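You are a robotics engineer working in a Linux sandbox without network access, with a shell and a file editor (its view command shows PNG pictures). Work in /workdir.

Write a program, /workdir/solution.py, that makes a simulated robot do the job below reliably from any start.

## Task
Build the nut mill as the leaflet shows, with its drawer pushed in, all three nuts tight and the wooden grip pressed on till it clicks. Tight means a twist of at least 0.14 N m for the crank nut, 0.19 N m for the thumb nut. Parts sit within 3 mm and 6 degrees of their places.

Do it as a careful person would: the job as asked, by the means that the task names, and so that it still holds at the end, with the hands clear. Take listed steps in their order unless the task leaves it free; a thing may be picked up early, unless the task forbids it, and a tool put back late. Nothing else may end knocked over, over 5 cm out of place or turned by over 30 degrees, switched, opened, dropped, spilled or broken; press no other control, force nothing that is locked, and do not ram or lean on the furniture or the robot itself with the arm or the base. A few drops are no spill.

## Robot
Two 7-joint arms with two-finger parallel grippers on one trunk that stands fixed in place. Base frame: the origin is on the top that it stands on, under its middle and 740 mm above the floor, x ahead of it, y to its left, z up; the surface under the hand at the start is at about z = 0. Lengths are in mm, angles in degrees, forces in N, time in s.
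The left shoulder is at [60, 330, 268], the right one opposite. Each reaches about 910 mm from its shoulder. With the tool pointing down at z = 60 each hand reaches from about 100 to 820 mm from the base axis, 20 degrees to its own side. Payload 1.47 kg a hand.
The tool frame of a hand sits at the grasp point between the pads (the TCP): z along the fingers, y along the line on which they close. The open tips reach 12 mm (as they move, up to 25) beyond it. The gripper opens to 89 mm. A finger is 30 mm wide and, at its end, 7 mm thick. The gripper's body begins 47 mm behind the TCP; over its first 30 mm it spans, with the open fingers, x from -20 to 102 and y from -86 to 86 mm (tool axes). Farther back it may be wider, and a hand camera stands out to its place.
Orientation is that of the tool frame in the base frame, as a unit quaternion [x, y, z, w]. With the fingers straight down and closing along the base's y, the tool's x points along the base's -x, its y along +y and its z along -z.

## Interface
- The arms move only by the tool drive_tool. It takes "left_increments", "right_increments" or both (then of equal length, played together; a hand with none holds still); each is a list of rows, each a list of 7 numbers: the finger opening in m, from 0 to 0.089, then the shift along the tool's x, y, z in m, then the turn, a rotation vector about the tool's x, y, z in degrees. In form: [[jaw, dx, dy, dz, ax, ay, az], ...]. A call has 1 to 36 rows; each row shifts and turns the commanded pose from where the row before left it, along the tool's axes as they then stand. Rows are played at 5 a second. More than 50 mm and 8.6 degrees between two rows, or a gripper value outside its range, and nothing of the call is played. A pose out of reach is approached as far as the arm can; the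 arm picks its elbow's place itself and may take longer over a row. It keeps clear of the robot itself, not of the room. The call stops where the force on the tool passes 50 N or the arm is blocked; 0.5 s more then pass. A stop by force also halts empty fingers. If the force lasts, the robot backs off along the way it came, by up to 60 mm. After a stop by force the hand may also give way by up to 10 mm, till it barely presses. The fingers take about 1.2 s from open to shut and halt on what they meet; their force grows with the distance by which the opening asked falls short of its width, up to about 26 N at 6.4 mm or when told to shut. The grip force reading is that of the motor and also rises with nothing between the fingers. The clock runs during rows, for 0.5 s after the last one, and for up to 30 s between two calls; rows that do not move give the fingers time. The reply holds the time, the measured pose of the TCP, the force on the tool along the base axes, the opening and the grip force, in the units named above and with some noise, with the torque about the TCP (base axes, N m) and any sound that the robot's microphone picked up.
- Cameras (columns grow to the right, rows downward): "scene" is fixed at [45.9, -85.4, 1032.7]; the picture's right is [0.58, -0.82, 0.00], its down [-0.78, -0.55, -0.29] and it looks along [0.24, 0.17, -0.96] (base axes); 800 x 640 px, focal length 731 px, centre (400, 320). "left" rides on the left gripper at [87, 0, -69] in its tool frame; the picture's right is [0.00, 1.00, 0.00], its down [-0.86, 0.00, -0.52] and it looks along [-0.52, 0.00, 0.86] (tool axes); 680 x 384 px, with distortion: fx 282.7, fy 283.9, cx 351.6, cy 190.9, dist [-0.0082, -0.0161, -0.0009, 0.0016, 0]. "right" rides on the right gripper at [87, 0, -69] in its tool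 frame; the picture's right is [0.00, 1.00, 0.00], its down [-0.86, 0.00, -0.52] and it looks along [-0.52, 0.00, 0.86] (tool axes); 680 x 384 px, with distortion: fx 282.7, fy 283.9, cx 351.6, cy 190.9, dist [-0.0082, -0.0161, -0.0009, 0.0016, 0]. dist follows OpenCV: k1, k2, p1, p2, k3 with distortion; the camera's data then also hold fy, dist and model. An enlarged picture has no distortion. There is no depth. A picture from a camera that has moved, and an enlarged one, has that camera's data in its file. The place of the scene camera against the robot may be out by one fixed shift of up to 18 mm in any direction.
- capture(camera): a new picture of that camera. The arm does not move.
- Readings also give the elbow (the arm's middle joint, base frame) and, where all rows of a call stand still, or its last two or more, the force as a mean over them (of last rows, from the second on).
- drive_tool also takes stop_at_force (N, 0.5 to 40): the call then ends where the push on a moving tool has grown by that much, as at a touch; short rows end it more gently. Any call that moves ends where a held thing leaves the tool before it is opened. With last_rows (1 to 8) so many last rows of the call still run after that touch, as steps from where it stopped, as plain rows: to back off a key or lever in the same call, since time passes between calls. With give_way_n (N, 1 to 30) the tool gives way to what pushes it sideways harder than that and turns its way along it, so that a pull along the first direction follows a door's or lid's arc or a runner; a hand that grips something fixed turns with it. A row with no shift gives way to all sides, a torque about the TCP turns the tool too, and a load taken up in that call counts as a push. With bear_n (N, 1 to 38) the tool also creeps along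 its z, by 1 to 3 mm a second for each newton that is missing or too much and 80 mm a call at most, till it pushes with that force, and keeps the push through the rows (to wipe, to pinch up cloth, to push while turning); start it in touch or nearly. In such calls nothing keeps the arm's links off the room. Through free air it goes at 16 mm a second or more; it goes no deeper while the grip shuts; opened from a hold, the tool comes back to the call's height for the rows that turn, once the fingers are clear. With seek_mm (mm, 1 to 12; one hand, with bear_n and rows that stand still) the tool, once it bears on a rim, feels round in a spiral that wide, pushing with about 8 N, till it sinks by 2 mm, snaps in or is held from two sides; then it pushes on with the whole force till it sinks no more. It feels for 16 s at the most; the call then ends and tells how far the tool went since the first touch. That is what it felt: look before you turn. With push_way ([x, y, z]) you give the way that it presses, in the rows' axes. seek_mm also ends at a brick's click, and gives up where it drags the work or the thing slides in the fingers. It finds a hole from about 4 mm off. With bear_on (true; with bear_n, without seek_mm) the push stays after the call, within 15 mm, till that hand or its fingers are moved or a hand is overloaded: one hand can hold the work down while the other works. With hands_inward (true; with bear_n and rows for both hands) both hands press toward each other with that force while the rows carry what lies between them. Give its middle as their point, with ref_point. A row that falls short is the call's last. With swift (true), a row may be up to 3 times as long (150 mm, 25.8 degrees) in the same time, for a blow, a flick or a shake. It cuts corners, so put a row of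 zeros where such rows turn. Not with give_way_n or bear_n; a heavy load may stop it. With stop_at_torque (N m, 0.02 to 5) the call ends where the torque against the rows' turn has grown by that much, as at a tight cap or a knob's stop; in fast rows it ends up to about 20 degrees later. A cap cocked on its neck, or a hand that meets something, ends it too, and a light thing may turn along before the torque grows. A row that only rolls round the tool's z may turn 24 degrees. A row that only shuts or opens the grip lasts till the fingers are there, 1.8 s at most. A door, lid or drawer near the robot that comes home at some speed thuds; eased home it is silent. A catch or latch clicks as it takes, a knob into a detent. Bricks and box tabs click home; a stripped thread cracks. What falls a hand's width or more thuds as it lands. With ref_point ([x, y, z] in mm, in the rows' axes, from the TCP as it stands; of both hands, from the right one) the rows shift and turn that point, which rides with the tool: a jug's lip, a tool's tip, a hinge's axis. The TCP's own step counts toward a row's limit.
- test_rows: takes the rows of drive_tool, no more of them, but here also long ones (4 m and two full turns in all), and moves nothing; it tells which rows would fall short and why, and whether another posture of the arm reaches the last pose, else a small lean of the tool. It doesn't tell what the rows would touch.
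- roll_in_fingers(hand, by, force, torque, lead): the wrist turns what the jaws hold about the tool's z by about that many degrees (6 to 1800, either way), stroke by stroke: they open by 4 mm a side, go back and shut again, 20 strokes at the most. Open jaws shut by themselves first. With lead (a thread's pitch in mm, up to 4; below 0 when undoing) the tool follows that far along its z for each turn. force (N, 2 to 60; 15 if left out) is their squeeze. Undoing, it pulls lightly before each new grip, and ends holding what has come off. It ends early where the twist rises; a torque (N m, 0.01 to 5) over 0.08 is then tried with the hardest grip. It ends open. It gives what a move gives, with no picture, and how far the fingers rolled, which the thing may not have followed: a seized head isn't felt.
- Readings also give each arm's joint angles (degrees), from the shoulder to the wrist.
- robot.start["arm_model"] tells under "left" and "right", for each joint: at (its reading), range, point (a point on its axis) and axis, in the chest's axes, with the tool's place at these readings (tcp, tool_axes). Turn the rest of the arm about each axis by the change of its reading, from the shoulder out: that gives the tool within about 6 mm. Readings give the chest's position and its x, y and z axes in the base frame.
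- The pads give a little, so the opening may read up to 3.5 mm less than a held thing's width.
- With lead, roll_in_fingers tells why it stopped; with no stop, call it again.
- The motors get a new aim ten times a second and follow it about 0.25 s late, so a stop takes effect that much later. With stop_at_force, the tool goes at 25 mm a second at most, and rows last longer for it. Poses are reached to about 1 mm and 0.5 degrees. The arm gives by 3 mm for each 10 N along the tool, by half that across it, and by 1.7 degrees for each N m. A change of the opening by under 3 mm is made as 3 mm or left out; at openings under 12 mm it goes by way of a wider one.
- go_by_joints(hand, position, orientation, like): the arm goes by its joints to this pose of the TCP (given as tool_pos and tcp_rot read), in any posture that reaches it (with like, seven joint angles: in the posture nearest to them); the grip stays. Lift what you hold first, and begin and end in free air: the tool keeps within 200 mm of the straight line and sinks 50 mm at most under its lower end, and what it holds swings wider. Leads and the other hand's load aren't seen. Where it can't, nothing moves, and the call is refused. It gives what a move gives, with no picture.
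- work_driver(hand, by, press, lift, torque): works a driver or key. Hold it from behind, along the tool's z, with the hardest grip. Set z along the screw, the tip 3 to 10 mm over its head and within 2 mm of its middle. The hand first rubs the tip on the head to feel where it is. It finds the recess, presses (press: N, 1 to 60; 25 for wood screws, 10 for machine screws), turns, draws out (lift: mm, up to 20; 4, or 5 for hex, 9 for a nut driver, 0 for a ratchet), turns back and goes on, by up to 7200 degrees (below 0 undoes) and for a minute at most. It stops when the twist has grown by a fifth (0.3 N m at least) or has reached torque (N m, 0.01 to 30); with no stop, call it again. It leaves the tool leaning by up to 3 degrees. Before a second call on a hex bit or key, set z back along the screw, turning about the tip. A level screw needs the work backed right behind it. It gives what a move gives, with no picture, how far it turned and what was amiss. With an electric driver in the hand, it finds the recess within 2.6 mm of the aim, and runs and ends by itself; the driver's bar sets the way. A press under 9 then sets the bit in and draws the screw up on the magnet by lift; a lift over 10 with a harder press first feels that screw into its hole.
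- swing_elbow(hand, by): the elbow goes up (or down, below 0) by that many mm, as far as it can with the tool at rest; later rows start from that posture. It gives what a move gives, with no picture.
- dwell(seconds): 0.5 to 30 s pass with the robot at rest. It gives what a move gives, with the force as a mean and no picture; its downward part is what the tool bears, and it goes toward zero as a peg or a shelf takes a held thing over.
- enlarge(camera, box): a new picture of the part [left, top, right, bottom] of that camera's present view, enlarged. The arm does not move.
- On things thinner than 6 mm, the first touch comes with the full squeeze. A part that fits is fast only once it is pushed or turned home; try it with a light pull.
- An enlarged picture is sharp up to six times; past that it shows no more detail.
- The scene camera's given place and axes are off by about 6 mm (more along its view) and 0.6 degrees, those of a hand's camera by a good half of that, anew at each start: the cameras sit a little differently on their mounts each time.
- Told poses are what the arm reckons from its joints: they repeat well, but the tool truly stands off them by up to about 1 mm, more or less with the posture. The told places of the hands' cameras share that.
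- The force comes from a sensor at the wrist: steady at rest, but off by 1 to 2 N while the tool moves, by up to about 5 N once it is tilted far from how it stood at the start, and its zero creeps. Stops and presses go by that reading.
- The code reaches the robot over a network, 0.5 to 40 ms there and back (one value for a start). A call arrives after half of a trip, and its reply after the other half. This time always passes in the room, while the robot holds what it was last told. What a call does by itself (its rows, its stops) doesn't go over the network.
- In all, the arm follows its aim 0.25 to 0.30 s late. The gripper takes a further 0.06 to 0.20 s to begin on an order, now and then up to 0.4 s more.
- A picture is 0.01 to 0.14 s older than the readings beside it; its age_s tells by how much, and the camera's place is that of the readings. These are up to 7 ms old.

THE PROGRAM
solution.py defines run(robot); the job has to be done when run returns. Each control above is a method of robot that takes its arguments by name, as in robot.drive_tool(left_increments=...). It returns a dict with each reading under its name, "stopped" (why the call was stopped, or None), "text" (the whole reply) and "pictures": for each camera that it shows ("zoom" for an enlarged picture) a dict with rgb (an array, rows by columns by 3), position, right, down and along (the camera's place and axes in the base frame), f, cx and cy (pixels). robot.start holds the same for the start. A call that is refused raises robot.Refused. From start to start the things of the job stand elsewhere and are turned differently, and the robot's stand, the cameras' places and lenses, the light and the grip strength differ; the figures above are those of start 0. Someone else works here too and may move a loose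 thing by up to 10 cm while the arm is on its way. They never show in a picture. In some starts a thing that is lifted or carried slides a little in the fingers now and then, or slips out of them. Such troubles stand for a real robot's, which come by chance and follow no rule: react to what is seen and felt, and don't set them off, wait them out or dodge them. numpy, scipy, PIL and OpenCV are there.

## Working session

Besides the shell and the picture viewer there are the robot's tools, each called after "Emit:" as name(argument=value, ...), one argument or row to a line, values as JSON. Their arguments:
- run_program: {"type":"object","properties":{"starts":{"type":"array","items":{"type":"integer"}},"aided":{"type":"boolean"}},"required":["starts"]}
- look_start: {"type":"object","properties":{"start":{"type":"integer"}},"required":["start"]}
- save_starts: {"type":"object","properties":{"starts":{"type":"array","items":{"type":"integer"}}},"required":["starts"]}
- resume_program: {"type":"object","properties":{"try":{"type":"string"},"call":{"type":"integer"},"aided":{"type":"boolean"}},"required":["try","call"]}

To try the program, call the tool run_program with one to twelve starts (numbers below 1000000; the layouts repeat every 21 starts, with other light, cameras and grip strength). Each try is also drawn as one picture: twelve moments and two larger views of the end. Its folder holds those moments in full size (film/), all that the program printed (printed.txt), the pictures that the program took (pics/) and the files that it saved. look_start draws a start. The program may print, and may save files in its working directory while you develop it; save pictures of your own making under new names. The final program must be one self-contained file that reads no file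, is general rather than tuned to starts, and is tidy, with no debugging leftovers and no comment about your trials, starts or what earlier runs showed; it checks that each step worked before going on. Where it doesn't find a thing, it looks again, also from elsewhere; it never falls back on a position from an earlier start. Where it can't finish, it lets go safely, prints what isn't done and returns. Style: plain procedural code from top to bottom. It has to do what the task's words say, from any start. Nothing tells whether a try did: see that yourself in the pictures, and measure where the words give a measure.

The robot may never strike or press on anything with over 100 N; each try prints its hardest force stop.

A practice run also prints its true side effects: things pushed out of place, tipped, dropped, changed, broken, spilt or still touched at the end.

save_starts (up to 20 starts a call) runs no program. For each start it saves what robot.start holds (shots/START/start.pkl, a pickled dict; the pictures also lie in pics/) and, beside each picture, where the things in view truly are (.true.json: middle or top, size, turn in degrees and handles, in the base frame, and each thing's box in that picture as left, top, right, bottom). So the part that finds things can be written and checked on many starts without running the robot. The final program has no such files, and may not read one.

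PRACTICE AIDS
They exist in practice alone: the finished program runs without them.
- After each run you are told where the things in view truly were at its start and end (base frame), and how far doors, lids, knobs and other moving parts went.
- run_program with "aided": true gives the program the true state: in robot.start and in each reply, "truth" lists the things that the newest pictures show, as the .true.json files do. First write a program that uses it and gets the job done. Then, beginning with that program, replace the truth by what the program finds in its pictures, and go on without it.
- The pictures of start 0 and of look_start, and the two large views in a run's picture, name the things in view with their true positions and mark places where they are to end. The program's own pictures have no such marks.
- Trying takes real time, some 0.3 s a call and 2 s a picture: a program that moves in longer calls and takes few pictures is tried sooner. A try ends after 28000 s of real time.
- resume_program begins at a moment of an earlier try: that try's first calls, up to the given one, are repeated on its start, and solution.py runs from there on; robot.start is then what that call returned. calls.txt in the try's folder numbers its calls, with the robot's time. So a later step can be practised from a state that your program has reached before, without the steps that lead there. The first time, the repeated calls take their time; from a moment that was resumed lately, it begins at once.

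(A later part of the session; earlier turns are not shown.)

```bash
cd /workdir; cat src/45_routes.py src/40_hands.py
```

```text
# ---------------------------------------------------------------------------------------------
# The arms' postures
# ---------------------------------------------------------------------------------------------

# From shoulder to elbow, wrist and grasp point, each in the axes of its own link.
UPPER_ARM, FOREARM, HAND = np.array([(52.5, 0, 293), (-77.5, 0, 342.5), (-76, 0, 246.8)])
# Balls (x, y, z, radius) that fill the left elbow and forearm, in the forearm's axes.
BALLS = np.array([(0, 0, 0, 58), (0, 50, 0, 52), (0, 95, 0, 48), (-55, 70, 60, 52), (-77, 20, 130, 52),
                  (-77, 0, 200, 52), (-77, 0, 270, 68), (-77, 0, 342, 68)], float)
ACROSS = np.array([0, 1.0, 0])


def side_of(hand):
    return 1 if hand == 'left' else -1


def other_hand(hand):
    return HANDS[hand == 'left']


def spins(axis, angles):
    return Rotation.from_rotvec(np.outer(angles, axis), degrees=True).as_matrix()


def units(vectors):
    return vectors / np.linalg.norm(vectors, axis=-1, keepdims=True)


def angle_of(sine, cosine):
    return np.degrees(np.arctan2(sine, cosine))


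def joints_of(work, hand):
    return np.array(work['readings'][hand + '_joint angles'])


def arm_at(work, hand, postures):
    """The tool's poses and the arm's balls for rows of joint angles."""
    turns = list(map(spins, [-side_of(hand) * UP, ACROSS] * 4, np.transpose(postures)))
    upper = turns[0] @ turns[1] @ turns[2]
    fore = upper @ turns[3]
    wrist = fore @ turns[4] @ turns[5]
    elbows, tools = work['shoulder'][hand] + upper @ UPPER_ARM, np.tile(np.eye(4), (len(upper), 1, 1))
    tools[:, :3, :3], tools[:, :3, 3] = wrist @ turns[6] * (-1, -1, 1), elbows + fore @ FOREARM + wrist @ HAND
    balls = np.tile(BALLS * (1, side_of(hand), 1, 1), (len(upper), 1, 1))
    balls[..., :3] = elbows[:, None] + balls[..., :3] @ fore.transpose(0, 2, 1)
    return tools, balls


def postures_for(work, hand, pose):
    """Rows of joint angles that take the tool to the pose, and how far each tips the elbow aside."""
    upper_length, fore_length = np.linalg.norm([UPPER_ARM, FOREARM], axis=1)
    out, axes = pose[:3, 3] - work['shoulder'][hand], pose[:3, :3] * (-1, -1, 1)
    roll = wrap(angle_of(*(np.cross(UP, out) @ axes)[:2]) + np.arange(0, 360, 5))
    wrist = axes @ spins(UP, -roll)
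    way = out - wrist @ HAND
    span = np.linalg.norm(way, axis=1)
    able = (span > 100) & (span < upper_length + fore_length - 12)
    span, way = span.clip(100, upper_length + fore_length - 12), units(way)
    at_wrist = np.arccos((span ** 2 + fore_length ** 2 - upper_length ** 2) / (2 * span * fore_length))
    at_shoulder = np.arccos((span ** 2 + upper_length ** 2 - fore_length ** 2) / (2 * span * upper_length))
    dip = at_wrist - np.arctan(FOREARM[0] / FOREARM[2])
    bend = np.degrees(dip + at_shoulder + np.arctan(UPPER_ARM[0] / UPPER_ARM[2]))
    # The elbow has to stand so that the forearm is square to the wrist's hinge.
    top = units(UP - way[:, 2:] * way)
    aside = np.cross(top, way)
    along, above, beside = ((wrist[:, :, 1] * axis).sum(1) for axis in (way, top, aside))
    cosine = along / np.tan(dip) / np.hypot(above, beside)
    swivel = np.arctan2(beside, above) - np.sign(beside) * np.arccos(cosine.clip(-1, 1))
    raised = np.cos(swivel)[:, None] * top + np.sin(swivel)[:, None] * aside
    hinge, forward = np.cross(raised, way), np.cos(dip)[:, None] * way - np.sin(dip)[:, None] * raised
    fore = np.stack([np.cross(hinge, forward), hinge, forward], -1)
    upper, last = fore @ spins(ACROSS, -bend), fore.transpose(0, 2, 1) @ wrist
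    ahead = np.where(upper[:, 2, 0] > 0, -1, 1)
    postures = np.c_[angle_of(ahead * upper[:, 1, 2], ahead * upper[:, 0, 2]),
                     ahead * np.degrees(np.arccos(upper[:, 2, 2].clip(-1, 1))),
                     angle_of(ahead * upper[:, 2, 1], -ahead * upper[:, 2, 0]), bend,
                     angle_of(-last[:, 0, 1], last[:, 1, 1]), angle_of(-last[:, 2, 0], last[:, 2, 2]), roll]
    postures[:, ::2] *= -side_of(hand)
    able &= np.abs(cosine) < 1
    return postures[able], np.degrees(swivel[able])


def wall_room(work, low, high):
    """How far boxes with those corners stay from the walls."""
    (_, right), (back, left) = work['table']
    return np.minimum.reduce([back - high[..., 0], left - high[..., 1], low[..., 1] - right])


def arm_room(work, balls):
    """For each posture, how far its balls stay from the walls and the mast."""
    centres, radii = balls[..., :3], balls[..., 3:]
    mast = np.linalg.norm(centres[..., :2], axis=-1) - radii[..., 0] - 55
    return np.minimum(wall_room(work, centres - radii, centres + radii), mast).min(1)


def good_postures(work, hand, pose, like=None):
    """The joint angles that will do for the pose, each with its strain, the best first."""
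    postures, swivel = postures_for(work, hand, pose)
    if not len(postures):
        return []
    low, high = work['ranges'][hand].T
    slack, room = np.minimum(postures - low, high - postures).min(1), arm_room(work, arm_at(work, hand, postures)[1])
    strain = ((swivel / 25) ** 2 + (postures[:, 2] / 70) ** 2 + (postures[:, 4] / 100) ** 2 + (postures[:, 6] / 130) ** 4
              + (1 - slack / 15).clip(0) ** 2 + (1.6 - room / 55).clip(0) ** 2)
    able = (slack > 3) & (room > 8) & (np.abs(swivel) < 60) & (np.abs(postures[:, 4]) < 100)
    order = np.argsort(strain if like is None else strain + (((postures - like) / 20) ** 2).sum(1))
    return [(postures[i], strain[i]) for i in order if able[i]]


def best_posture(work, hand, pose, like=None):
    return next(iter(good_postures(work, hand, pose, like)), (None, np.inf))


def followed(work, hand, joints, poses):
    """The postures that the arm takes, from the given one on, when its tool is led through the poses."""
    postures, starts = [joints], [arm_at(work, hand, [joints])[0][0], *poses]
    for start, end in zip(starts, poses):
        for step in between(start, end, 25, 12):
            tools = np.vstack([arm_at(work, hand, joints + np.eye(8, 7, -1) / 100)[0], [step]])
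            changes = np.c_[tools[1:, :3, 3] - tools[0, :3, 3], spin_of(tools[1:, :3, :3] @ tools[0, :3, :3].T)]
            joints = joints + np.linalg.pinv(changes[:7].T) @ changes[7] / 100
        postures.append(joints)
    return np.array(postures)


def wall_gaps(work, hand, joints, poses):
    """The room that the arm has in the given posture and at each of the poses that it is led through."""
    return arm_room(work, arm_at(work, hand, followed(work, hand, joints, poses))[1])


# ---------------------------------------------------------------------------------------------
# Room to move
# ---------------------------------------------------------------------------------------------

ROOMY = 25
# About how far the hand goes for a degree of each joint.
LEVERS = np.array([8, 6, 4, 5, 4, 4, 1.5])


def around(cloud, place, reach):
    return cloud[(np.abs(cloud[:, 0] - place[0]) < reach) & (np.abs(cloud[:, 1] - place[1]) < reach)]


def room_round(form, pose, cloud):
    """How far the shape is from the cloud, up to ROOMY."""
    (low, high), (x, y, z, doubt) = extent(form, pose), cloud.T
    reach = doubt + ROOMY
    near = cloud[(z + reach > low[2]) & (x + reach > low[0]) & (x - reach < high[0]) & (y + reach > low[1]) & (y - reach < high[1])]
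    points, reach = carry(inverse(pose), near[:, :3]), near[:, 3:] + ROOMY
    inside = ((points + reach > form['low']) & (points - reach < form['high'])).all(1)
    return np.min(distance_to(form, points[inside]) - near[inside, 3], initial=ROOMY)


def hand_room(work, pose, opening, cloud, load=None):
    """How far a hand and its load (a shape and its pose in the tool) stay from cloud, walls and table."""
    form = hand_shape(opening)
    low, high = extent(form, pose)
    room = min(room_round(form, pose, cloud), 6 * low[2], wall_room(work, low, high) - 5)
    return min(room, room_round(load[0], pose @ load[1], cloud)) if load else room


def forearm_room(work, hand, balls, cloud):
    """How far the balls of one posture stay from the cloud, the arm's own base left aside."""
    tall = cloud[cloud[:, 2] + cloud[:, 3] > (balls[:, 2] - balls[:, 3]).min() - ROOMY]
    tall = tall[np.linalg.norm(tall[:, :2] - work['shoulder'][hand][:2], axis=1) > 70]
    gaps = cdist(balls[:, :3], tall[:, :3]) - balls[:, 3:] - tall[:, 3]
    return min(np.min(gaps, initial=ROOMY), arm_room(work, balls[None])[0])


def shoulder_balls(work, hand, joints):
    across = spin(-side_of(hand) * joints[0] * UP) @ ACROSS
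    return np.c_[work['shoulder'][hand] + np.outer((-60, 0, 60), across), np.full(3, 62)]


def upper_arm(work, hand):
    """Balls (x, y, z, radius) that fill an arm from its shoulder to its elbow, as it stands."""
    return np.linspace((*work['shoulder'][hand], 110), (*work['readings'][hand + '_elbow'], 68), 4)


def awkwardness(work, hand, pose, opening, cloud, height=0, load=None):
    """How ill a pose suits the hand, coming straight down to it from that height; infinite if it won't do."""
    joints, strain = best_posture(work, hand, pose)
    if np.isinf(strain):
        return np.inf
    room = forearm_room(work, hand, arm_at(work, hand, [joints])[1][0], cloud)
    cloud = np.vstack([around(cloud, pose[:3, 3], 400), shoulder_balls(work, hand, joints), upper_arm(work, other_hand(hand))])
    for z in spread(0, height, 18):
        room = min(room, hand_room(work, shifted(pose, z * UP), opening, cloud, load))
        if room < 1:
            return np.inf
    return 12 / room + strain


def fits(work, hand, pose, opening, cloud, height=0, load=None):
    return np.isfinite(awkwardness(work, hand, pose, opening, cloud, height, load))


def ranked(options, cost):
    """The options of finite cost, the cheapest first."""
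    costs = [cost(option) for option in options]
    return [options[i] for i in np.argsort(costs, kind='stable') if np.isfinite(costs[i])]


def load_of(work, hand):
    name = held_by(work, hand)
    return name and (shape_of(name), work['things'][name]['in hand'])


def arm_cloud(work, hand):
    """Points (x, y, z, radius) that stand for an arm and its hand as they are."""
    balls = arm_at(work, hand, [joints_of(work, hand)])[1][0]
    skin = carry(tool_pose(work, hand), surface(hand_shape(opening_of(work, hand)))[::3])
    return np.vstack([upper_arm(work, hand), balls + (0, 0, 0, 10), np.c_[skin, np.full(len(skin), 3)]])


def plain_routes(work, hand, first, last):
    """Lists of postures that lead from one posture to another: straight, and ever higher up, across and down."""
    start, goal = arm_at(work, hand, [first, last])[0]

    def raised(pose, joints, height):
        return [best_posture(work, hand, shifted(pose, (height - pose[2, 3]) * UP), joints)[0]] if height > pose[2, 3] + 5 else []

    lower, higher = sorted((start[2, 3], goal[2, 3]))
    if gap_between(start, goal) < 70 or lower > 160:
        yield [first, last]
    for height in (max(higher, 160), max(higher, 160) + 40, 250, 290, 330):
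        route = [first, *raised(start, first, height), *raised(goal, last, height), last]
        if all(joints is not None for joints in route):
            yield route


def winding_route(work, hand, first, last, is_open):
    """Feels for a route from both of its ends, straight up at first and then at random, till the two meet."""
    trees, dice = ([[first]], [[last]]), np.random.default_rng(0)
    for turn in range(360):
        near, far = trees[::(-1) ** turn]
        branch = near[-1] if turn < 12 else near[dice.integers(len(near))]
        pose = arm_at(work, hand, branch[-1:])[0][0]
        x, y, z, yaw = (0, 0, 30, 0) if turn < 12 else dice.uniform((-150, -150, -20, -70), (150, 150, 120, 70)) * dice.uniform(0.2, 1)
        pose = pose_at(pose[:3, 3] + (x, y, z), spin((0, 0, yaw)) @ pose[:3, :3])
        joints = best_posture(work, hand, pose, branch[-1])[0] if pose[2, 3] < 380 else None
        if joints is not None and is_open([branch[-1], joints]):
            near.append([*branch, joints])
            other = min(far, key=lambda route: np.abs(route[-1] - joints) @ LEVERS)
            if is_open([joints, other[-1]]):
                return (near[-1] + other[::-1])[::(-1) ** turn]
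    return None


def steps_through(stops, rates):
    """Postures on the way through the stops, so close that the change of the joints times the rates is under 1."""
    return np.vstack([np.linspace(a, b, int(np.abs(b - a) @ rates) + 2)[1:] for a, b in zip(stops, stops[1:])])


def find_route(work, hand, goal, onward):
    """Postures that lead through free air from the present one to the goal, and let the tool go onward; or None."""
    load, first = load_of(work, hand), joints_of(work, hand)
    cloud = np.vstack([obstacles(work), arm_cloud(work, other_hand(hand))])
    opening = max(opening_of(work, hand), work['jaw'][hand])
    postures = good_postures(work, hand, goal, best_posture(work, hand, onward[0])[0] if len(onward) else None)
    last = next((joints for joints, _ in postures[:8] if wall_gaps(work, hand, joints, onward).min() > 8), None)

    def room(pose, balls):
        return min(hand_room(work, pose, opening, cloud, load), forearm_room(work, hand, balls, cloud))

    def free(pose, balls):
        """Away from the route's ends, the hand has to stay high and keep more room."""
        height = min(end[2, 3] - 15 + max(gap_between(pose, end) - 50, 0) for end, _ in ends)
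        need = min(min(gap - 1, 6) + gap_between(pose, end) / 10 for end, gap in ends)
        return pose[2, 3] > min(height, 125) and room(pose, balls) >= min(need, 12)

    def is_open(route):
        poses, balls = arm_at(work, hand, steps_through(route, LEVERS / 22))
        return all(map(free, poses[3::6], balls[3::6])) and all(map(free, poses, balls))

    if last is None:
        return None
    ends = [(pose, room(pose, balls)) for pose, balls in zip(*arm_at(work, hand, [first, last]))]
    if ends[1][1] < -3:
        return None
    return next(filter(is_open, plain_routes(work, hand, first, last)), None) or winding_route(work, hand, first, last, is_open)


def take_posture(work, hand, joints):
    """Moves the arm's joints to those angles; tells whether the robot would."""
    pose = arm_at(work, hand, [joints])[0][0]
    try:
        reply = call(work, 'go_by_joints', hand=hand, position=pose[:3, 3].tolist(), like=joints.tolist(),
                     orientation=Rotation.from_matrix(pose[:3, :3]).as_quat().tolist())
    except work['robot'].Refused as refusal:
        log('   refused', hand, P(pose), joints, str(refusal)[:140])
        return False
    if reply['stopped']:
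        raise RuntimeError(f'the {hand} hand was {reply["stopped"]}')
    return True


def take_route(work, hand, route):
    """Moves the arm through the postures; tells whether the robot would go all the way."""
    return all([take_posture(work, hand, joints) for joints in steps_through(leg, LEVERS / 650)][-1] for leg in zip(route, route[1:]))


def edge_away(work, hand):
    """Moves the tool a little up and, if there is room, away from the robot's own body."""
    pose, cloud = tool_pose(work, hand), obstacles(work)
    away = min((pose[:2, 3] - place[:2] for place in (*work['shoulder'].values(), UP)), key=np.linalg.norm)
    goal = shifted(pose, (*25 * units(away), 30))
    roomy = hand_room(work, goal, opening_of(work, hand), cloud, load_of(work, hand)) > 5
    push_to(work, hand, goal if roomy else shifted(pose, 30 * UP), 10)


def travel(work, hand, goal, onward=()):
    """Takes the hand to the goal if there is a way; tells whether it is there and can go on through the onward poses."""
    for last_try in (False, True):
        route = find_route(work, hand, goal, onward)
        if route is None:
            log('   no route', hand, P(goal))
            return False
        if take_route(work, hand, route):
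            break
        if last_try or tool_pose(work, hand)[2, 3] > 200 or np.abs(joints_of(work, hand) - route[0]).max() > 1:
            return False
        edge_away(work, hand)
    if not held_by(work, hand) and abs(opening_of(work, hand) - work['jaw'][hand]) > 2:
        set_jaw(work, hand, work['jaw'][hand])
    rows = rows_through(work, hand, onward)
    return not rows or 'every row is in reach' in call(work, 'test_rows', **{hand + '_increments': rows})['text']


def station(hand, x, y, heading, pitch):
    """A tool pose high over the table for the left hand, or its mirror image for the right one."""
    return pose_at((x, side_of(hand) * y, 300), tool_axes(side_of(hand) * heading, pitch))


def park(work, hand):
    """Takes the hand up and out of the other one's way."""
    for x, y, heading in ((320, 560, 40), (390, 330, 0), (350, 300, 0)):
        goal = station(hand, x, y, heading, 0)
        miss = inverse(tool_pose(work, hand)) @ goal
        if np.linalg.norm(miss[:3, 3]) < 5 and np.linalg.norm(spin_of(miss[:3, :3])) < 5 or travel(work, hand, goal):
            return
    raise RuntimeError(f'there is no way back for the {hand} hand')
# ---------------------------------------------------------------------------------------------
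# The hands
# ---------------------------------------------------------------------------------------------

HANDS = ('left', 'right')
WIDEST = 89


def call(work, control, **arguments):
    """Works one of the robot's controls and notes what it reads, hears and loses on the way."""
    reply = getattr(work['robot'], control)(**arguments)
    if 'left_tool_pos' in reply:
        work['readings'] = reply
    work['heard'] += ' '.join(line for line in reply['text'].splitlines() if line.startswith('heard'))
    for hand in HANDS:
        name = held_by(work, hand)
        if name and ('left the tool' in (reply.get('stopped') or '') or opening_of(work, hand) < 4):
            del work['things'][name]
            raise RuntimeError(f'the {name} has slipped out of the {hand} hand')
    return reply


def tool_pose(work, hand):
    readings = work['readings']
    return pose_at(readings[hand + '_tool_pos'], Rotation.from_quat(readings[hand + '_tcp_rot']).as_matrix())


def tool_axes(heading, pitch=0):
    """Fingers down, with the camera toward the heading; the pitch leans the wrist away from it."""
    return spin((0, 0, heading)) @ np.diag([1, -1, -1]) @ spin((0, pitch, 0))


def finger_reach(opening):
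    """How far the finger tips stand beyond the grasp point."""
    return np.interp(opening, (0, 30, 45, 60, 76, 89), (25, 24.7, 23.6, 21.5, 17.5, 12))


def finger_blocks(opening):
    tip, pad, bulge = finger_reach(opening), opening / 2, 57 + opening / 3
    solids = []
    for half, thick, z0, z1 in ((15.5, 7.5, tip - 10, tip), (16, 12, tip - 41, tip - 10),
                                (14, 30, tip - 56, tip - 41), (14, bulge - pad, -90, tip - 56)):
        solids += [block(-half, half, pad, pad + thick, z0, z1), block(-half, half, -pad - thick, -pad, z0, z1)]
    return solids


def hand_shape(opening):
    body = [block(-25, 25, -52, 52, -80, -47), block(-38, 38, -52, 52, -150, -80), block(-57, -30, -16, 16, -122, -78)]
    camera = [block(70, 108, -16, 16, -102, -63), block(30, 95, -12, 12, -132, -90)]
    return shape(finger_blocks(opening) + body + camera + [lathe([(46, -295), (46, -150)])])


def between(start, end, step, turn=8):
    """Poses along the straight way to the end, at most step and turn apart."""
    shift, twist = end[:3, 3] - start[:3, 3], spin_of(start[:3, :3].T @ end[:3, :3])
    count = int(max(np.linalg.norm(shift) / step, np.linalg.norm(twist) / turn)) + 1
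    return [pose_at(start[:3, 3] + shift * t, start[:3, :3] @ spin(twist * t)) for t in np.arange(1, count + 1) / count]


def rows_through(work, hand, poses):
    rows, at = [], tool_pose(work, hand)
    for pose in poses:
        change, at = inverse(at) @ pose, pose
        rows.append([work['jaw'][hand] / 1000, *(change[:3, 3] / 1000).tolist(), *spin_of(change[:3, :3]).tolist()])
    return rows


def drive(work, hand, poses, **options):
    """Takes the tool through the poses, as far as the arm stays off the walls; tells why it stopped early, if it did."""
    gaps = wall_gaps(work, hand, joints_of(work, hand), poses)
    count = np.cumprod(gaps[1:] > min(6, gaps[0] - 2)).sum()
    rows = rows_through(work, hand, poses[:count])
    for first in range(0, count, 36):
        reply = call(work, 'drive_tool', **{hand + '_increments': rows[first:first + 36]}, **options)
        if reply['stopped']:
            return reply['stopped']
    if count < len(poses): log('   WALL guard', gaps)
    return None if count == len(poses) else 'a wall is in the way'


def go_straight(work, hand, pose, step=20, **options):
    return drive(work, hand, between(tool_pose(work, hand), pose, step) + [pose], **options)


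def settle(work, hand, pose, within=0.25):
    """Corrects what the arm has fallen short of the pose in free air."""
    for _ in range(5):
        miss = inverse(tool_pose(work, hand)) @ pose
        if np.linalg.norm(miss[:3, 3]) < within and np.linalg.norm(spin_of(miss[:3, :3])) < 1.5 * within:
            break
        go_straight(work, hand, pose)


def set_jaw(work, hand, opening):
    work['jaw'][hand] = float(np.clip(opening, 0, WIDEST))
    drive(work, hand, [tool_pose(work, hand)] * 2)


def opening_of(work, hand):
    return work['readings'][hand + '_opening']


def push_to(work, hand, pose, force):
    """Goes straight to the pose, or till it feels that force; gives how far short it ends."""
    way = pose[:3, 3] - tool_pose(work, hand)[:3, 3]
    go_straight(work, hand, pose, 4.5, stop_at_force=force)
    return (pose[:3, 3] - tool_pose(work, hand)[:3, 3]) @ way / max(np.linalg.norm(way), 0.1)


def rise(work, hand, height):
    go_straight(work, hand, shifted(tool_pose(work, hand), height * UP), 12)
```

```bash
cd /workdir; cat src/58_survey.py; cat dev/l.sh; grep -n "MISHAP" runs/043_start*/log.txt | cut -c1-200
```

```text
# ---------------------------------------------------------------------------------------------
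# Surveying the table
# ---------------------------------------------------------------------------------------------

# Where the left hand looks from (x, y, heading, pitch); the right one mirrors them.
STATIONS = ((400, 100, -34, 0), (420, 100, -34, 40), (450, 330, 0, 40), (400, 560, 25, 30), (340, 520, 25, 0), (390, 330, 0, 0))
# Scores of a close look: one that settles the matter, and the least that is acted on.
SURE, FAINT = 0.33, 0.19


def begin(robot):
    """All that the program knows, as it stands at the start."""
    start = robot.start
    work = {'robot': robot, 'readings': start, 'things': {}, 'heard': '', 'surveys': 0, 'searched': {}, 'tried': set(), 'builder': None,
            'clutter': np.zeros((0, 4)), 'kept free': np.zeros((0, 4)), 'table': None,
            'jaw': {}, 'shoulder': {}, 'ranges': {}, 'mount': {}, 'lens': {}, 'light': {}}
    note_pose(work, 'mast', np.eye(4))
    for hand, base in zip(HANDS, ('arm base 1', 'arm base 2')):
        tool, picture = tool_pose(work, hand), start['pictures'][hand]
        axes = camera_axes(picture)
        work['jaw'][hand] = WIDEST
        work['shoulder'][hand] = np.add(start['chest position'], start['arm_model'][hand]['point'][0])
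        work['ranges'][hand] = np.array(start['arm_model'][hand]['range'])
        work['mount'][hand] = pose_at(axes=tool[:3, :3].T @ axes)
        work['lens'][hand] = pose_at(axes.T @ (picture['position'] - tool[:3, 3]))
        work['light'][hand] = light_in(picture['rgb'])
        note_pose(work, base, flat_pose(*work['shoulder'][hand][:2]), 9)
    return work


def tour(work):
    """Wide views of the whole table, from somewhat different places each time."""
    views, dice = [], np.random.default_rng(work['surveys'])
    if work['table'] is None:
        views = [look_wide(work, hand) for hand in HANDS]
        find_table(work, views)
    else:
        for hand in HANDS:
            park(work, hand)
    for hand in HANDS[::-1]:
        if not held_by(work, hand):
            work['jaw'][hand] = WIDEST
        for place in STATIONS:
            change = dice.uniform(-1, 1, 4) * (40, 60, 25, 10) * (work['surveys'] > 0)
            if travel(work, hand, station(hand, *(place + change))):
                views.append(look_wide(work, hand))
        park(work, hand)
    work['surveys'] += 1
    return views


def go_to_see(work, hand, points, heading, place):
    """Turns the camera toward the heading, at a place that is told from the points' top and turns with it."""
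    top, cloud = np.append(points[:, :2].mean(0), points[:, 2].max()), obstacles(work)
    poses = [pose_at(top + spin((0, 0, heading)) @ place + higher * UP, tool_axes(heading)) for higher in (0, 60, 120)]
    return any(awkwardness(work, hand, pose, work['jaw'][hand], cloud) < 5 and travel(work, hand, pose) for pose in poses)


def look_from(work, hand, name, heading, place):
    box = corners(shape_of(name), pose_of(work, name), 8)
    return look(work, hand, box) if go_to_see(work, hand, box, heading, place) else None


def fly_round(work, hand):
    """Views of the mill from above, with the camera on different sides and at two heights."""
    out = bearing(pose_of(work, 'body')[:3, 3] - work['shoulder'][hand])
    places = ((-40, 0, 50), (0, 40, 110), (-60, -30, 50), (0, -40, 110), (20, 0, 50))
    views = [look_from(work, hand, 'body', out + roll, place) for roll, place in zip((-140, -70, 0, 70, 140), places)]
    return [view for view in views if view]


def find_front(work, hand):
    """Turns the body's axes so that the side with the slot, which bears bright letters, is at -y."""
    pose, turn = pose_of(work, 'body'), yaw_of(tool_pose(work, hand))
    sides = [(side, yaw_of(pose) + 90 * side + aside) for aside in (0, 25, -25, 50, -50) for side in (-1, 1)]
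    for side, heading in sorted(sides[:2], key=lambda option: abs(wrap(option[1] - turn))) + sides[2:]:
        view = look_from(work, hand, 'body', heading, (105, 0, 40))
        if view:
            letters = np.stack(np.meshgrid(np.r_[-65:-35, 35:65], [54 * side], np.r_[24:37], indexing='ij'), -1)[:, 0]
            red = sample(view['rgb'], project(view, carry(pose, letters))[0])[..., 0] / view['light'][0] + 0.02
            contrast = np.percentile(red, 93) / np.percentile(red, 30)
            log('   front', side, contrast)
            if (contrast > 1.9) == (side > 0):
                note_pose(work, 'body', pose @ turned((0, 0, 180)))
            return
    raise RuntimeError('neither side of the mill can be looked at')


def set_up(work, views):
    """Chooses the hand that builds, and calibrates both cameras."""
    mill = pose_of(work, 'body')[:3, 3]
    builder = min(HANDS, key=lambda hand: np.linalg.norm(mill - work['shoulder'][hand]))
    find_leaflets(work, views)
    calibrate(work, builder, ['body', 'board'], views + fly_round(work, builder))
    calibrate(work, other_hand(builder), ['body', 'board'], views)
    find_leaflets(work, views)
    find_front(work, builder)
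    work['builder'] = builder
    log('   lens', *(work['lens'][h][:3, 3] for h in HANDS), 'body', P(pose_of(work, 'body')), 'table', work['table'].ravel())


def views_of(work, box):
    """Close views of a box, from up to three sides."""
    views = []
    for hand in sorted(HANDS, key=lambda hand: np.linalg.norm(box.mean(0) - work['shoulder'][hand])):
        if len(views) < 2 and not held_by(work, hand):
            out, work['jaw'][hand] = bearing(box.mean(0) - work['shoulder'][hand]), WIDEST
            park(work, other_hand(hand))
            for roll, ahead in ((0, 20), (110, 20), (-110, 20), (0, 100), (60, -30), (-60, -30), (160, 60), (-160, 60)):
                if len(views) < 3 and go_to_see(work, hand, box, out + roll, (ahead, 0, 55)):
                    views.append(look(work, hand, box))
    return views


def examine(work, name, rough):
    """Looks from near how the part lies at or beside that pose; gives a score and the pose."""
    kind, form = kind_of(name), shape_of(name)
    middle, reach = middle_of(form, rough), np.linalg.norm(form['high'] - form['low']) / 2 + 20
    box = np.array(list(product(middle[0] + (-reach, reach), middle[1] + (-reach, reach), np.add(extent(form, rough), 8)[:, 2])))
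    views = views_of(work, box)
    offers = [pose_from_near(work, kind, middle, views)]
    if offers[0][0] < SURE:
        images = [unexplained(work, view, but=grounds_for(kind)) for view in views]
        places = likely_places(kind, level_cells(middle[:2] - 90, middle[:2] + 90, middle[2]), views, images, 1)
        offers += [pose_from_near(work, kind, place, views) for place in places]
    log('   examined', name, P(rough), len(views), [('%.2f' % score, score and P(pose)) for score, pose in offers])
    return best_of(offer for offer in offers if offer[0] and not overlaps(work, name, offer[1]))


def search(work, name, views):
    """Looks closely at the few places where the views hint at the missing part, at those seen before last."""
    kind, images, found = kind_of(name), [unexplained(work, view) for view in views], []
    offers = offers_for(work, kind, SHAPES[kind], views, images) + offers_for_fallen(work, kind, views, images)
    offers = [(score, pose, middle_of(SHAPES[kind], pose)) for score, pose in offers if score > 0.06 and not overlaps(work, name, pose)]
    searched, before = work['searched'].setdefault(name, []), len(work['searched'].get(name, ()))

    def worth(offer):
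        times = [np.linalg.norm(offer[2] - place) < 20 for place in searched]
        return offer[0] * 0.5 ** sum(times) * (not any(times[before:]))

    log('   offers', name, [('%.2f' % o[0], P(o[1])) for o in best_first(offers)[:6]])
    while len(found) < 4 and best_of(found)[0] < SURE and any(map(worth, offers)):
        _, pose, middle = max(offers, key=worth)
        searched.append(middle)
        found.append(examine(work, name, pose))
    score, pose = best_of(found)
    if score > (FAINT if before else SURE - 0.05):
        note_pose(work, name, pose, 1)


def survey(work):
    """Looks the whole table over and brings all that is known of it up to date."""
    views, first = tour(work), not work['builder']
    if first:
        find_table(work, views)
    find_stand(work, 'body', views)
    find_stand(work, 'board', views)
    if first:
        set_up(work, views)
    for name in loose_parts(work) + riders(work, 'board'):
        if not still_there(work, name, views):
            del work['things'][name]
    if first:
        find_parts(work, views)
    find_clutter(work, views)
    missing = [name for name in PARTS if name not in work['things']]
    for name in missing:
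        search(work, name, views)
    if missing:
        find_clutter(work, views)
#!/bin/bash
# l.sh RUN 'start pattern' lines [width]
grep -v '^ *File\|~~\|\^\^\|no route\|refused\|CHECKPOINT' /workdir/runs/$1/log.txt | grep -m1 -A$3 "$2" | cut -c1-${4:-170}
runs/043_start64/log.txt:79:MISHAP the shaft has slipped out of the left hand
runs/043_start64/log.txt:110:MISHAP the shaft is not to be seen
runs/043_start64/log.txt:140:MISHAP the shaft is not where it was
runs/043_start64/log.txt:191:MISHAP the body is not where it was
runs/043_start64/log.txt:280:MISHAP the thumb nut 1 has slipped out of the left hand
runs/043_start64/log.txt:292:MISHAP there is no way back for the left hand
runs/043_start64/log.txt:305:MISHAP there is no way back for the left hand
runs/043_start64/log.txt:318:MISHAP there is no way back for the left hand
runs/043_start64/log.txt:331:MISHAP there is no way back for the left hand
runs/043_start64/log.txt:344:MISHAP there is no way back for the left hand
runs/043_start67/log.txt:123:MISHAP the bar has slipped out of the left hand
runs/043_start67/log.txt:278:MISHAP the crank nut has slipped out of the left hand
runs/043_start67/log.txt:329:MISHAP the grip stands too high
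runs/043_start68/log.txt:36:MISHAP the spacer 2 has slipped out of the left hand
runs/043_start68/log.txt:63:MISHAP something is in the way of the fingers at the spacer 2
runs/043_start68/log.txt:119:MISHAP the spacer 2 does not get down to the table
runs/043_start68/log.txt:149:MISHAP the bush has slipped out of the left hand
runs/043_start68/log.txt:188:MISHAP the drawer has slipped out of the left hand
runs/043_start69/log.txt:33:MISHAP the ring has slipped out of the left hand
runs/043_start69/log.txt:233:MISHAP the collar has slipped out of the left hand
runs/043_start69/log.txt:245:MISHAP no hand can take the collar
runs/043_start69/log.txt:259:MISHAP the collar is not where it was
runs/043_start69/log.txt:271:MISHAP no hand can take the collar
runs/043_start69/log.txt:284:MISHAP no hand can take the collar
runs/043_start70/log.txt:89:MISHAP the hopper has slipped out of the left hand
runs/043_start70/log.txt:196:MISHAP the thumb nut 2 has slipped out of the left hand
runs/043_start71/log.txt:57:MISHAP the shaft has slipped out of the left hand
runs/043_start71/log.txt:87:MISHAP the shaft is not to be seen
runs/043_start71/log.txt:168:MISHAP the bar has slipped out of the left hand
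runs/043_start71/log.txt:284:MISHAP the crank has slipped out of the left hand
runs/043_start71/log.txt:359:MISHAP the grip has slipped out of the left hand
runs/043_start75/log.txt:39:MISHAP the drawer has slipped out of the left hand
runs/043_start75/log.txt:79:MISHAP the ring has slipped out of the left hand
runs/043_start75/log.txt:124:MISHAP the hopper has slipped out of the left hand
runs/043_start75/log.txt:182:MISHAP the spacer 1 has slipped out of the left hand
runs/043_start75/log.txt:375:MISHAP the crank nut has slipped out of the left hand
runs/043_start76/log.txt:60:MISHAP the ring has slipped out of the left hand
runs/043_start76/log.txt:153:MISHAP the thumb nut 1 has slipped out of the left hand
runs/043_start76/log.txt:248:MISHAP the collar has slipped out of the left hand
```

```bash
cd /workdir; sed -n 66,310p runs/043_start64/log.txt | grep -v '^ *File\|~~\|\^\^\|CHECKPOINT' | cut -c1-230
```

```text
#236 gripped ring t293 [383.4 414.   33.5] h15 F [-0.4, 0.1, 0.2] op 47.3 cpu97
   held ring [ 0.2 -0.1  0.1] 0.61
   peek [  0.3  29.1 -40.3]
   measure body [400.2  69.2  -0. ] y-89.6 t0.0 moved [ 0.2  0.1 -0. ] 0.3 score ['0.64']
   slid? ring [-0.3 -0.1  0.2] [-0.  -0.2  0. ] ['1.40', '1.43', '1.43', '1.23', '1.23'] true [-1.3  0.3  0.2]
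#253 down ring short 0.1 t313 [400.7  69.1  97.5] h-45 F [-1.2, -0.1, 2.5] op 47.3 cpu101
   seated ring [ 0.4  0.3 -0.8] tilt 0.0 0.68 0.83
STEP shaft 256 MB 288
   measure shaft [ 416.3 -132.4   11. ] y-93.4 t0.0 moved [ 0.2 -0.3 -0. ] -0.0 score ['0.54']
#273 gripped shaft t336 [ 415.9 -132.2  108.5] h-49 F [-0.2, -0.5, 0.1] op 9.6 cpu102
   held shaft [ 0.1 -0.   0. ] 0.38
DROPPED shaft [ 428.9 -130.9  160.5] y-38.4 t154.2
MISHAP the shaft has slipped out of the left hand
STEP make_safe 276 MB 288
STEP survey 277 MB 288
   no route left [320. 560. 300.] y40.0 t180.0
   no route left [363.2 563.4 300. ] y23.0 t158.8
   no route left [351.3 562.3 300. ] y29.6 t175.2
   no route left [320. 560. 300.] y40.0 t180.0
   still there body 0.51 0.09029492914974736
   still there board 0.59 0.40299318899797937
   still there hopper 0.42 0.4216733255106754
   still there spacer 1 0.55 0.21105955219593303
   still there spacer 2 0.62 0.1684179037386787
   still there thumb nut 1 0.53 0.2882616968544212
   still there thumb nut 2 0.52 0.2444654546569495
   still there bush 0.58 0.19555366568674004
   still there collar 0.55 0.9891681595045423
   still there crank 0.54 1.2075108663046008
   still there crank nut 0.53 0.4031049926306221
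   still there grip 0.52 1.188462879646214
   still there bar 0.62 0.42416605065689106
   offers shaft [('0.19', '[-51.  -14.6 121.1] y171.7 t105.2'), ('0.18', '[-45.4 -15.4  90.2] y0.0 t1.6'), ('0.15', '[-52.3  37.3  97.8] y-170.8 t91.5'), ('0.09', '[ 314.8 -532.8    0. ] y-0.0 t0.0'), ('0.08', '[ 256.9 -520.8    0
   no route left [320. 560. 300.] y40.0 t180.0
   examined shaft [-51.  -14.6 121.1] y171.7 t105.2 0 [('0.00', 0)]
   no route left [320. 560. 300.] y40.0 t180.0
   examined shaft [-45.4 -15.4  90.2] y0.0 t1.6 0 [('0.00', 0)]
   no route left [320. 560. 300.] y40.0 t180.0
   examined shaft [-52.3  37.3  97.8] y-170.8 t91.5 0 [('0.00', 0)]
   no route left [320. 560. 300.] y40.0 t180.0
   examined shaft [ 314.8 -532.8    0. ] y-0.0 t0.0 3 [('0.07', '[ 310.6 -553.    -0. ] y-169.7 t0.0'), ('0.06', '[ 351.4 -512.5   35.2] y20.1 t112.6')]
STEP shaft 351 MB 288
MISHAP the shaft is not to be seen
STEP make_safe 351 MB 288
STEP survey 352 MB 288
   no route left [320. 560. 300.] y40.0 t180.0
   no route left [401.3 571.2 300. ] y43.1 t151.2
   no route left [371.4 533.6 300. ] y41.5 t180.0
   no route left [320. 560. 300.] y40.0 t180.0
   still there body 0.48 0.1255686971041037
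   still there board 0.57 0.08051145543384572
   still there hopper 0.50 0.5163834861616827
   still there spacer 1 0.55 0.15082322892187153
   still there spacer 2 0.46 0.6567389234815754
   still there thumb nut 1 0.57 0.2462817946671755
   still there thumb nut 2 0.57 0.6380910278098811
   still there bush 0.56 0.3293027081965718
   still there collar 0.56 0.1044929502744266
   still there crank 0.52 0.46042627101545186
   still there crank nut 0.49 0.3086360196672182
   still there grip 0.49 0.5705628157937479
   still there bar 0.60 0.09226437610803717
   offers shaft [('0.33', '[ 70.3  25.9 126.8] y4.1 t107.3'), ('0.08', '[545.9 200.8   0. ] y-0.2 t0.0'), ('0.08', '[544.3 239.    0. ] y0.0 t0.0'), ('0.07', '[ 329.4 -358.6   -0. ] y-0.1 t0.0'), ('0.07', '[541.6 101.6   0. ] y-0.
   no route left [320. 560. 300.] y40.0 t180.0
   examined shaft [ 70.3  25.9 126.8] y4.1 t107.3 0 [('0.00', 0)]
   examined shaft [545.9 200.8   0. ] y-0.2 t0.0 3 [('0.12', '[566.1 280.2  28.7] y148.0 t84.9'), ('0.14', '[642.1 298.6  54.7] y-116.9 t74.0')]
   examined shaft [544.3 239.    0. ] y0.0 t0.0 3 [('0.17', '[560.9 277.1  27.7] y171.1 t88.8'), ('0.19', '[662.8 322.1  34.5] y-122.4 t108.3')]
   no route left [320. 560. 300.] y40.0 t180.0
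   examined shaft [ 329.4 -358.6   -0. ] y-0.1 t0.0 3 [('0.10', '[ 330.7 -349.4  122. ] y0.1 t170.1'), ('0.10', '[ 332.2 -362.2    0. ] y-170.0 t0.0')]
STEP shaft 442 MB 288
   measure shaft [660.2 317.8  34.5] y-119.6 t108.3 moved [-2.7 -4.3  0. ] 2.8 score ['0.12']
MISHAP the shaft is not where it was
STEP make_safe 453 MB 288
STEP survey 454 MB 288
   no route left [320. 560. 300.] y40.0 t180.0
   no route left [383.9 589.  300. ] y36.1 t155.6
   no route left [366.4 538.9 300. ] y34.1 t173.6
   no route left [320. 560. 300.] y40.0 t180.0
   still there body 0.46 0.09193852521248538
   still there board 0.68 0.3222177843188855
   still there hopper 0.35 0.3653250771883513
   still there spacer 1 0.57 0.2019587134939819
   still there spacer 2 0.56 0.8406142179808532
   still there thumb nut 1 0.60 0.15754817415148345
   still there thumb nut 2 0.57 0.7336522694585977
   still there bush 0.54 0.5086258805218867
   still there collar 0.54 0.11703851430409302
   still there crank 0.52 0.5166048542351007
   still there crank nut 0.50 0.12393658904905241
   still there grip 0.57 0.045253221550904915
   still there bar 0.72 0.09749636674050767
   offers shaft [('0.18', '[-35.   31.4 106.4] y20.2 t106.1'), ('0.11', '[ 58.   22.9 101.7] y168.0 t85.1'), ('0.10', '[ 336.1 -522.9    0. ] y-0.0 t0.0'), ('0.10', '[551.8 -48.7   0. ] y0.0 t0.0'), ('0.09', '[ 582.1 -214.2   14.8
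   no route left [-105.5   27.5  181. ] y134.5 t180.0
   no route left [-108.4   38.   181. ] y-55.5 t180.0
   no route left [-108.4   38.   241. ] y-55.5 t180.0
   no route left [-108.4   38.   301. ] y-55.5 t180.0
   no route left [320. 560. 300.] y40.0 t180.0
   examined shaft [-35.   31.4 106.4] y20.2 t106.1 0 [('0.00', 0)]
   no route left [320. 560. 300.] y40.0 t180.0
   examined shaft [ 336.1 -522.9    0. ] y-0.0 t0.0 3 [('0.07', '[ 353.  -531.2   15.6] y-26.7 t97.3'), ('0.08', '[ 302.3 -437.5    0. ] y-10.1 t0.0')]
   no route left [320. 560. 300.] y40.0 t180.0
   examined shaft [551.8 -48.7   0. ] y0.0 t0.0 3 [('0.21', '[ 554.7 -165.9   23.2] y-96.0 t98.6'), ('0.21', '[ 599.8 -191.1    6.5] y-118.2 t88.5')]
   no route left [320. 560. 300.] y40.0 t180.0
   examined shaft [ 582.1 -214.2   14.8] y0.1 t3.1 3 [('0.44', '[ 473.7 -162.9   14.5] y164.2 t95.6')]
STEP shaft 548 MB 288
   no route left [ 546.6 -181.    82.4] y-13.9 t150.0
   no route left [ 546.6 -181.    82.4] y166.1 t150.0
   no route left [ 547.3 -181.2   81.6] y-13.9 t135.0
   measure shaft [ 475.3 -162.7   14.5] y164.2 t95.6 moved [ 1.7  0.2 -0. ] -0.0 score ['0.60']
#565 gripped shaft t778 [ 543.7 -180.    28.9] h-14 F [-2.8, 2.3, 0.8] op 9.9 cpu363
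   held shaft [-0.  0. -0.] 0.57
   slid? shaft [0.1 0.2 0. ] [-0.1  0.   0.1] ['0.96', '0.73', '0.38', '0.72', '0.72'] true [-5.   0.4  3.7]
#574 set down shaft short -1.5 [250.  -73.5  15.4] y44.9 t95.0 t789 [ 249.2 -144.2   29.1] h-95 F [2.4, 2.0, 0.2] op 9.6 cpu364
   no route left [320. 560. 300.] y40.0 t180.0
   examined shaft [250.  -73.5  15.4] y44.9 t95.0 3 [('0.29', '[251.7 -71.7  15.2] y-160.0 t93.5'), ('0.27', '[251.8 -71.7  15.3] y31.9 t96.5')]
   measure shaft [251.2 -75.8  15.2] y-160.8 t93.5 moved [-0.5 -4.  -0. ] -0.8 score ['0.42']
#600 gripped shaft t845 [ 252.3 -159.7   26.8] h-90 F [0.6, -0.5, 0.3] op 9.6 cpu380
   held shaft [ 0.1 -0.   0. ] 0.29
   refused left [374.2  91.2 330. ] y-154.7 t86.4 [ 95.3  22.2 -21.9 134.3  96.7 -88.2 -26. ] it found no way there; nothing moved
   peek [ 5.7 30.4  0.1]
   measure body [398.   69.9   0. ] y-92.4 t0.0 moved [-2.2  0.5  0. ] -2.8 score ['0.10']
MISHAP the body is not where it was
STEP make_safe 619 MB 288
   slid? shaft [-0.1  0.  -0.1] [0.  0.1 0. ] ['0.67', '0.23', '0.39', '0.52', '0.52'] true [-3.2  0.4  2.7]
   slid? shaft [-0.1  0.  -0.1] [0.  0.1 0. ] ['0.85', '0.66', '0.66', '0.63', '0.83'] true [-1.3  4.2  6.4]
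#629 set down shaft short 1.2 [300.8  93.3  16.6] y176.3 t95.0 t892 [258.   20.8  27.3] h-120 F [0.1, -0.7, -1.0] op 9.6 cpu388
   examined shaft [300.8  93.3  16.6] y176.3 t95.0 3 [('0.35', '[303.5  98.   13.7] y174.2 t94.9')]
STEP survey 640 MB 288
   no route left [320. 560. 300.] y40.0 t180.0
   no route left [399.3 581.1 300. ] y23.8 t155.7
   no route left [355.4 552.5 300. ] y9.5 t179.2
   no route left [320. 560. 300.] y40.0 t180.0
   still there body 0.48 0.17636311178181177
   still there board 0.62 0.09051307441819385
   still there shaft 0.34 1.2188828538941088
   still there hopper 0.42 0.05928492208484036
   still there spacer 1 0.56 0.03226458210164708
   still there spacer 2 0.54 0.4574782458683921
   still there thumb nut 1 0.59 0.5671566462653084
   still there thumb nut 2 0.50 0.20700559878520922
   still there bush 0.54 0.3994535830447911
   still there collar 0.58 0.0706573674011941
   still there crank 0.54 0.6123189289027473
   still there crank nut 0.51 0.2944748827579951
   still there grip 0.46 0.4728880442207029
   still there bar 0.69 0.0013975427904864173
STEP shaft 709 MB 288
   measure shaft [301.8  95.8  13.7] y174.5 t94.9 moved [-0.5 -2.  -0. ] -0.4 score ['0.36']
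#727 gripped shaft t984 [264.5  31.   28.5] h-120 F [0.4, -0.7, 0.2] op 9.6 cpu410
   held shaft [-0.  -0.1 -0. ] 0.24
   slid? shaft [-1.8  0.1  4.1] [-0.1  2.7 -0.1] ['0.76', '0.76', '0.76', '0.83', '0.83'] true [ 0.6 -3.1  5.1]
   slid? shaft [ 0.1 -0.1  0.1] [ 0. -0. -0.] ['0.99', '0.71', '0.71', '0.97', '0.97'] true [3.  1.2 2.2]
#742 set down shaft short -0.5 [245.8 113.3  15.1] y-120.0 t95.0 t1004 [211.1  43.3  31. ] h-120 F [0.4, -1.5, -1.6] op 9.6 cpu414
   examined shaft [245.8 113.3  15.1] y-120.0 t95.0 3 [('0.31', '[249.6 111.8  14.9] y109.9 t99.1'), ('0.38', '[249.  111.3  14.5] y-112.2 t95.6')]
   measure shaft [247.9 109.3  14.5] y-112.1 t95.6 moved [-1.1 -2.  -0. ] 0.1 score ['0.34']
#759 gripped shaft t1044 [207.9  42.7  25.7] h-121 F [0.0, -0.4, 0.2] op 9.6 cpu429
   held shaft [ 0.1 -0.   0. ] 0.35
   peek [ 12.   30.2 -59.1]
   measure body [400.5  70.    0. ] y-89.8 t0.0 moved [0.1 0.8 0. ] -0.2 score ['0.63']
   slid? shaft [-0.1  0.1 -0.2] [-0.  -0.1  0.1] ['0.87', '0.80', '0.80', '0.93', '0.93'] true [-0.7  0.3 -0.3]
#776 down shaft short 0.5 t1065 [384.3  59.6 133.6] h-148 F [-6.3, 0.3, -0.2] op 9.6 cpu432
   seated shaft [-1.   1.7 -3. ] tilt 0.0 0.00 0.00
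   seated shaft [-0.2 -0.4 -1.6] tilt 0.0 0.50 1.00
STEP hopper 783 MB 288
   measure hopper [459.6 239.3   0. ] y0.0 t0.0 moved [ 0.5 -0.   0. ] 0.0 score ['0.71']
#801 gripped hopper t1096 [461.2 238.5  58.2] h-16 F [-2.5, 1.9, 2.2] op 84.7 cpu433
   held hopper [0.1 0.2 0.1] 0.69
   peek [ 3.5  0.5 -4.2]
   aim ring [400.9  69.2  63.9] y-59.8 t0.0 moved [ 0.4 -0.8  0. ] 0.0 0.70
   slid? hopper [-0.1 -0.1  0. ] [ 0.2 -0.2  0.1] ['1.48', '1.50', '1.50', '1.49', '1.49'] true [-0.4  0.3 -0.3]
#816 down hopper short 0.2 t1115 [403.3  67.4 128.1] h-45 F [-1.0, 2.9, 1.2] op 84.7 cpu436
   seated hopper [ 0.5  0.3 -0.7] tilt 0.0 0.53 1.00
STEP spacer 1 819 MB 288
   measure spacer 1 [478.4 357.5  -0. ] y0.0 t0.0 moved [ 0.3  0.3 -0. ] 0.0 score ['0.70']
#838 gripped spacer 1 t1138 [478.1 358.2  70.2] h15 F [0.0, -0.5, 0.2] op 19.1 cpu437
   held spacer 1 [0.1 0.1 0. ] 0.38
   peek [  0.7 -29.9  -5.7]
   aim post [399.9 126.5   0. ] y-89.8 t0.0 moved [-0.4 -1.5 -0. ] 0.0 0.65
   slid? spacer 1 [-0.  -0.2 -0. ] [-0. -0. -0.] ['1.13', '1.13', '1.13', '1.03', '0.53'] true [-0.1  0.2 -0.1]
#853 down spacer 1 short -2.2 t1155 [399.8 126.1 147.2] h-90 F [1.1, 2.1, 1.1] op 19.1 cpu438
   seated spacer 1 [ 0.5  0.  -0.5] tilt 0.0 0.60 1.00
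STEP spacer 2 856 MB 288
   measure spacer 2 [475.8 -86.   -0. ] y0.0 t0.0 moved [-0.1 -0.4 -0. ] 0.0 score ['0.55']
#870 gripped spacer 2 t1172 [476.1 -85.7  71.9] h-45 F [0.2, -0.4, 0.4] op 20.0 cpu439
   held spacer 2 [-0.  0. -0.] 0.49
   peek [ 0.2 30.4 -5.6]
   aim post [400.3  10.7   0. ] y-89.8 t0.0 moved [0.  0.1 0. ] 0.0 0.75
   slid? spacer 2 [ 0.  -0.1  0. ] [-0.  0. -0.] ['1.20', '1.18', '1.18', '0.81', '0.81'] true [-0.8 -0.   0.2]
#882 down spacer 2 short -1.9 t1185 [400.8  10.4 149. ] h-90 F [0.2, -0.4, 0.1] op 20.0 cpu441
   seated spacer 2 [ 0.5 -0.  -1.1] tilt 0.0 0.66 1.00
STEP bar 885 MB 288
   measure bar [ 371.  -129.9   18. ] y-93.4 t0.0 moved [-0.  -0.5 -0. ] 0.0 score ['0.82']
#897 gripped bar t1201 [ 371.2 -129.5   44.2] h-93 F [0.1, -0.4, 0.3] op 24.1 cpu441
   held bar [ 0.1 -0.   0.1] 0.70
   peek [  1.2 -30.1  -5.6]
   measure body [400.6  69.5   0. ] y-90.0 t0.0 moved [0.4 0.9 0. ] -0.2 score ['0.31']
   slid? bar [ 0.1 -0.   0. ] [-0.  0. -0.] ['1.33', '1.33', '1.33', '1.30', '1.30'] true [-0.9  0.1 -0.2]
#912 down bar short -0.1 t1220 [400.1  69.3 150.3] h-90 F [0.2, -0.4, -1.7] op 24.1 cpu444
   seated bar [-0. -0. -1.] tilt 0.0 0.69 1.00
STEP thumb nut 1 915 MB 288
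   measure thumb nut 1 [  67.3 -140.8    0. ] y0.0 t0.0 moved [-0.4 -0.2 -0. ] 0.0 score ['0.70']
#941 gripped thumb nut 1 t1251 [  67.1 -140.8   29.1] h-120 F [0.3, -0.3, 0.1] op 25.2 cpu446
   held thumb nut 1 [ 0.2 -0.2  0. ] 0.73
DROPPED thumb nut 1 [  81.8 -137.1   82.8] y-122.0 t165.4
MISHAP the thumb nut 1 has slipped out of the left hand
STEP make_safe 943 MB 288
   WALL guard [8.3 7.9 7.5 7.1 6.7 6.4 6.  5.6 5.3 5.  4.6 4.3 4.  3.7 3.4 3.1 2.9 2.9]
STEP survey 944 MB 288
   no route left [320. 560. 300.] y40.0 t180.0
   refused left [  77.1 -154.6  205. ] y-170.7 t179.6 [ 12.   31.9  87.7 113.6 -34.   69.1 -57.7] it found no way there; nothing moved
   #945 drive_tool: left hand out of reach, approached as far as the arm can: row 3 (row 3: the arm would meet the other arm; short by 4.0 mm and 0.0 degrees)
   refused left [  78.8 -159.1  210.5] y-170.8 t179.6 [ 13.1  32.3  87.2 112.  -34.2  70.3 -58. ] it found no way there; nothing moved
   refused left [  78.8 -159.1  210.5] y-170.8 t179.6 [ 13.1  32.3  87.2 112.  -34.2  70.3 -58. ] it found no way there; nothing moved
   #946 drive_tool: left hand out of reach, approached as far as the arm can: row 5 (row 5: the arm would meet the other arm; short by 4.0 mm and 0.0 degrees)
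   refused left [  79.3 -159.   227.8] y-170.7 t179.5 [ 12.2  32.7  89.5 110.  -34.   73.2 -57.9] it found no way there; nothing moved
MISHAP there is no way back for the left hand
STEP make_safe 946 MB 288
   #947 drive_tool: left hand out of reach, approached as far as the arm can: row 2 (row 2: the arm would meet the other arm; short by 4.0 mm and 0.0 degrees)
   WALL guard [8.9 8.2 7.9 7.6 7.3 7.  6.7 6.4 6.2 5.9 5.7 5.4 5.2 5.  4.7 4.5 4.3 4.3]
STEP survey 947 MB 288
   no route left [320. 560. 300.] y40.0 t180.0
   refused left [  79.2 -159.1  229.7] y-170.7 t179.5 [ 12.1  32.7  89.7 109.8 -33.9  73.5 -57.9] it found no way there; nothing moved
   #948 drive_tool: left hand out of reach, approached as far as the arm can: row 1 (row 1: the arm would meet the other arm; short by 4.0 mm and 0.0 degrees)
   refused left [  79.2 -159.1  229.7] y-170.7 t179.5 [ 12.1  32.7  89.7 109.8 -33.9  73.5 -57.9] it found no way there; nothing moved
   refused left [  79.2 -159.1  229.7] y-170.7 t179.5 [ 12.1  32.7  89.7 109.8 -33.9  73.5 -57.9] it found no way there; nothing moved
   #949 drive_tool: left hand out of reach, approached as far as the arm can: row 1 (row 1: the arm would meet the other arm; short by 4.0 mm and 0.0 degrees)
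   refused left [  79.2 -159.1  229.7] y-170.7 t179.5 [ 12.1  32.7  89.7 109.8 -33.9  73.5 -57.9] it found no way there; nothing moved
MISHAP there is no way back for the left hand
STEP make_safe 949 MB 288
   #950 drive_tool: left hand out of reach, approached as far as the arm can: row 1 (row 1: the arm would meet the other arm; short by 4.0 mm and 0.0 degrees)
   WALL guard [8.7 7.7 7.4 7.1 6.8 6.6 6.3 6.  5.8 5.5 5.2 5.  4.8 4.5 4.3 4.1 3.9 3.9]
STEP survey 950 MB 288
```

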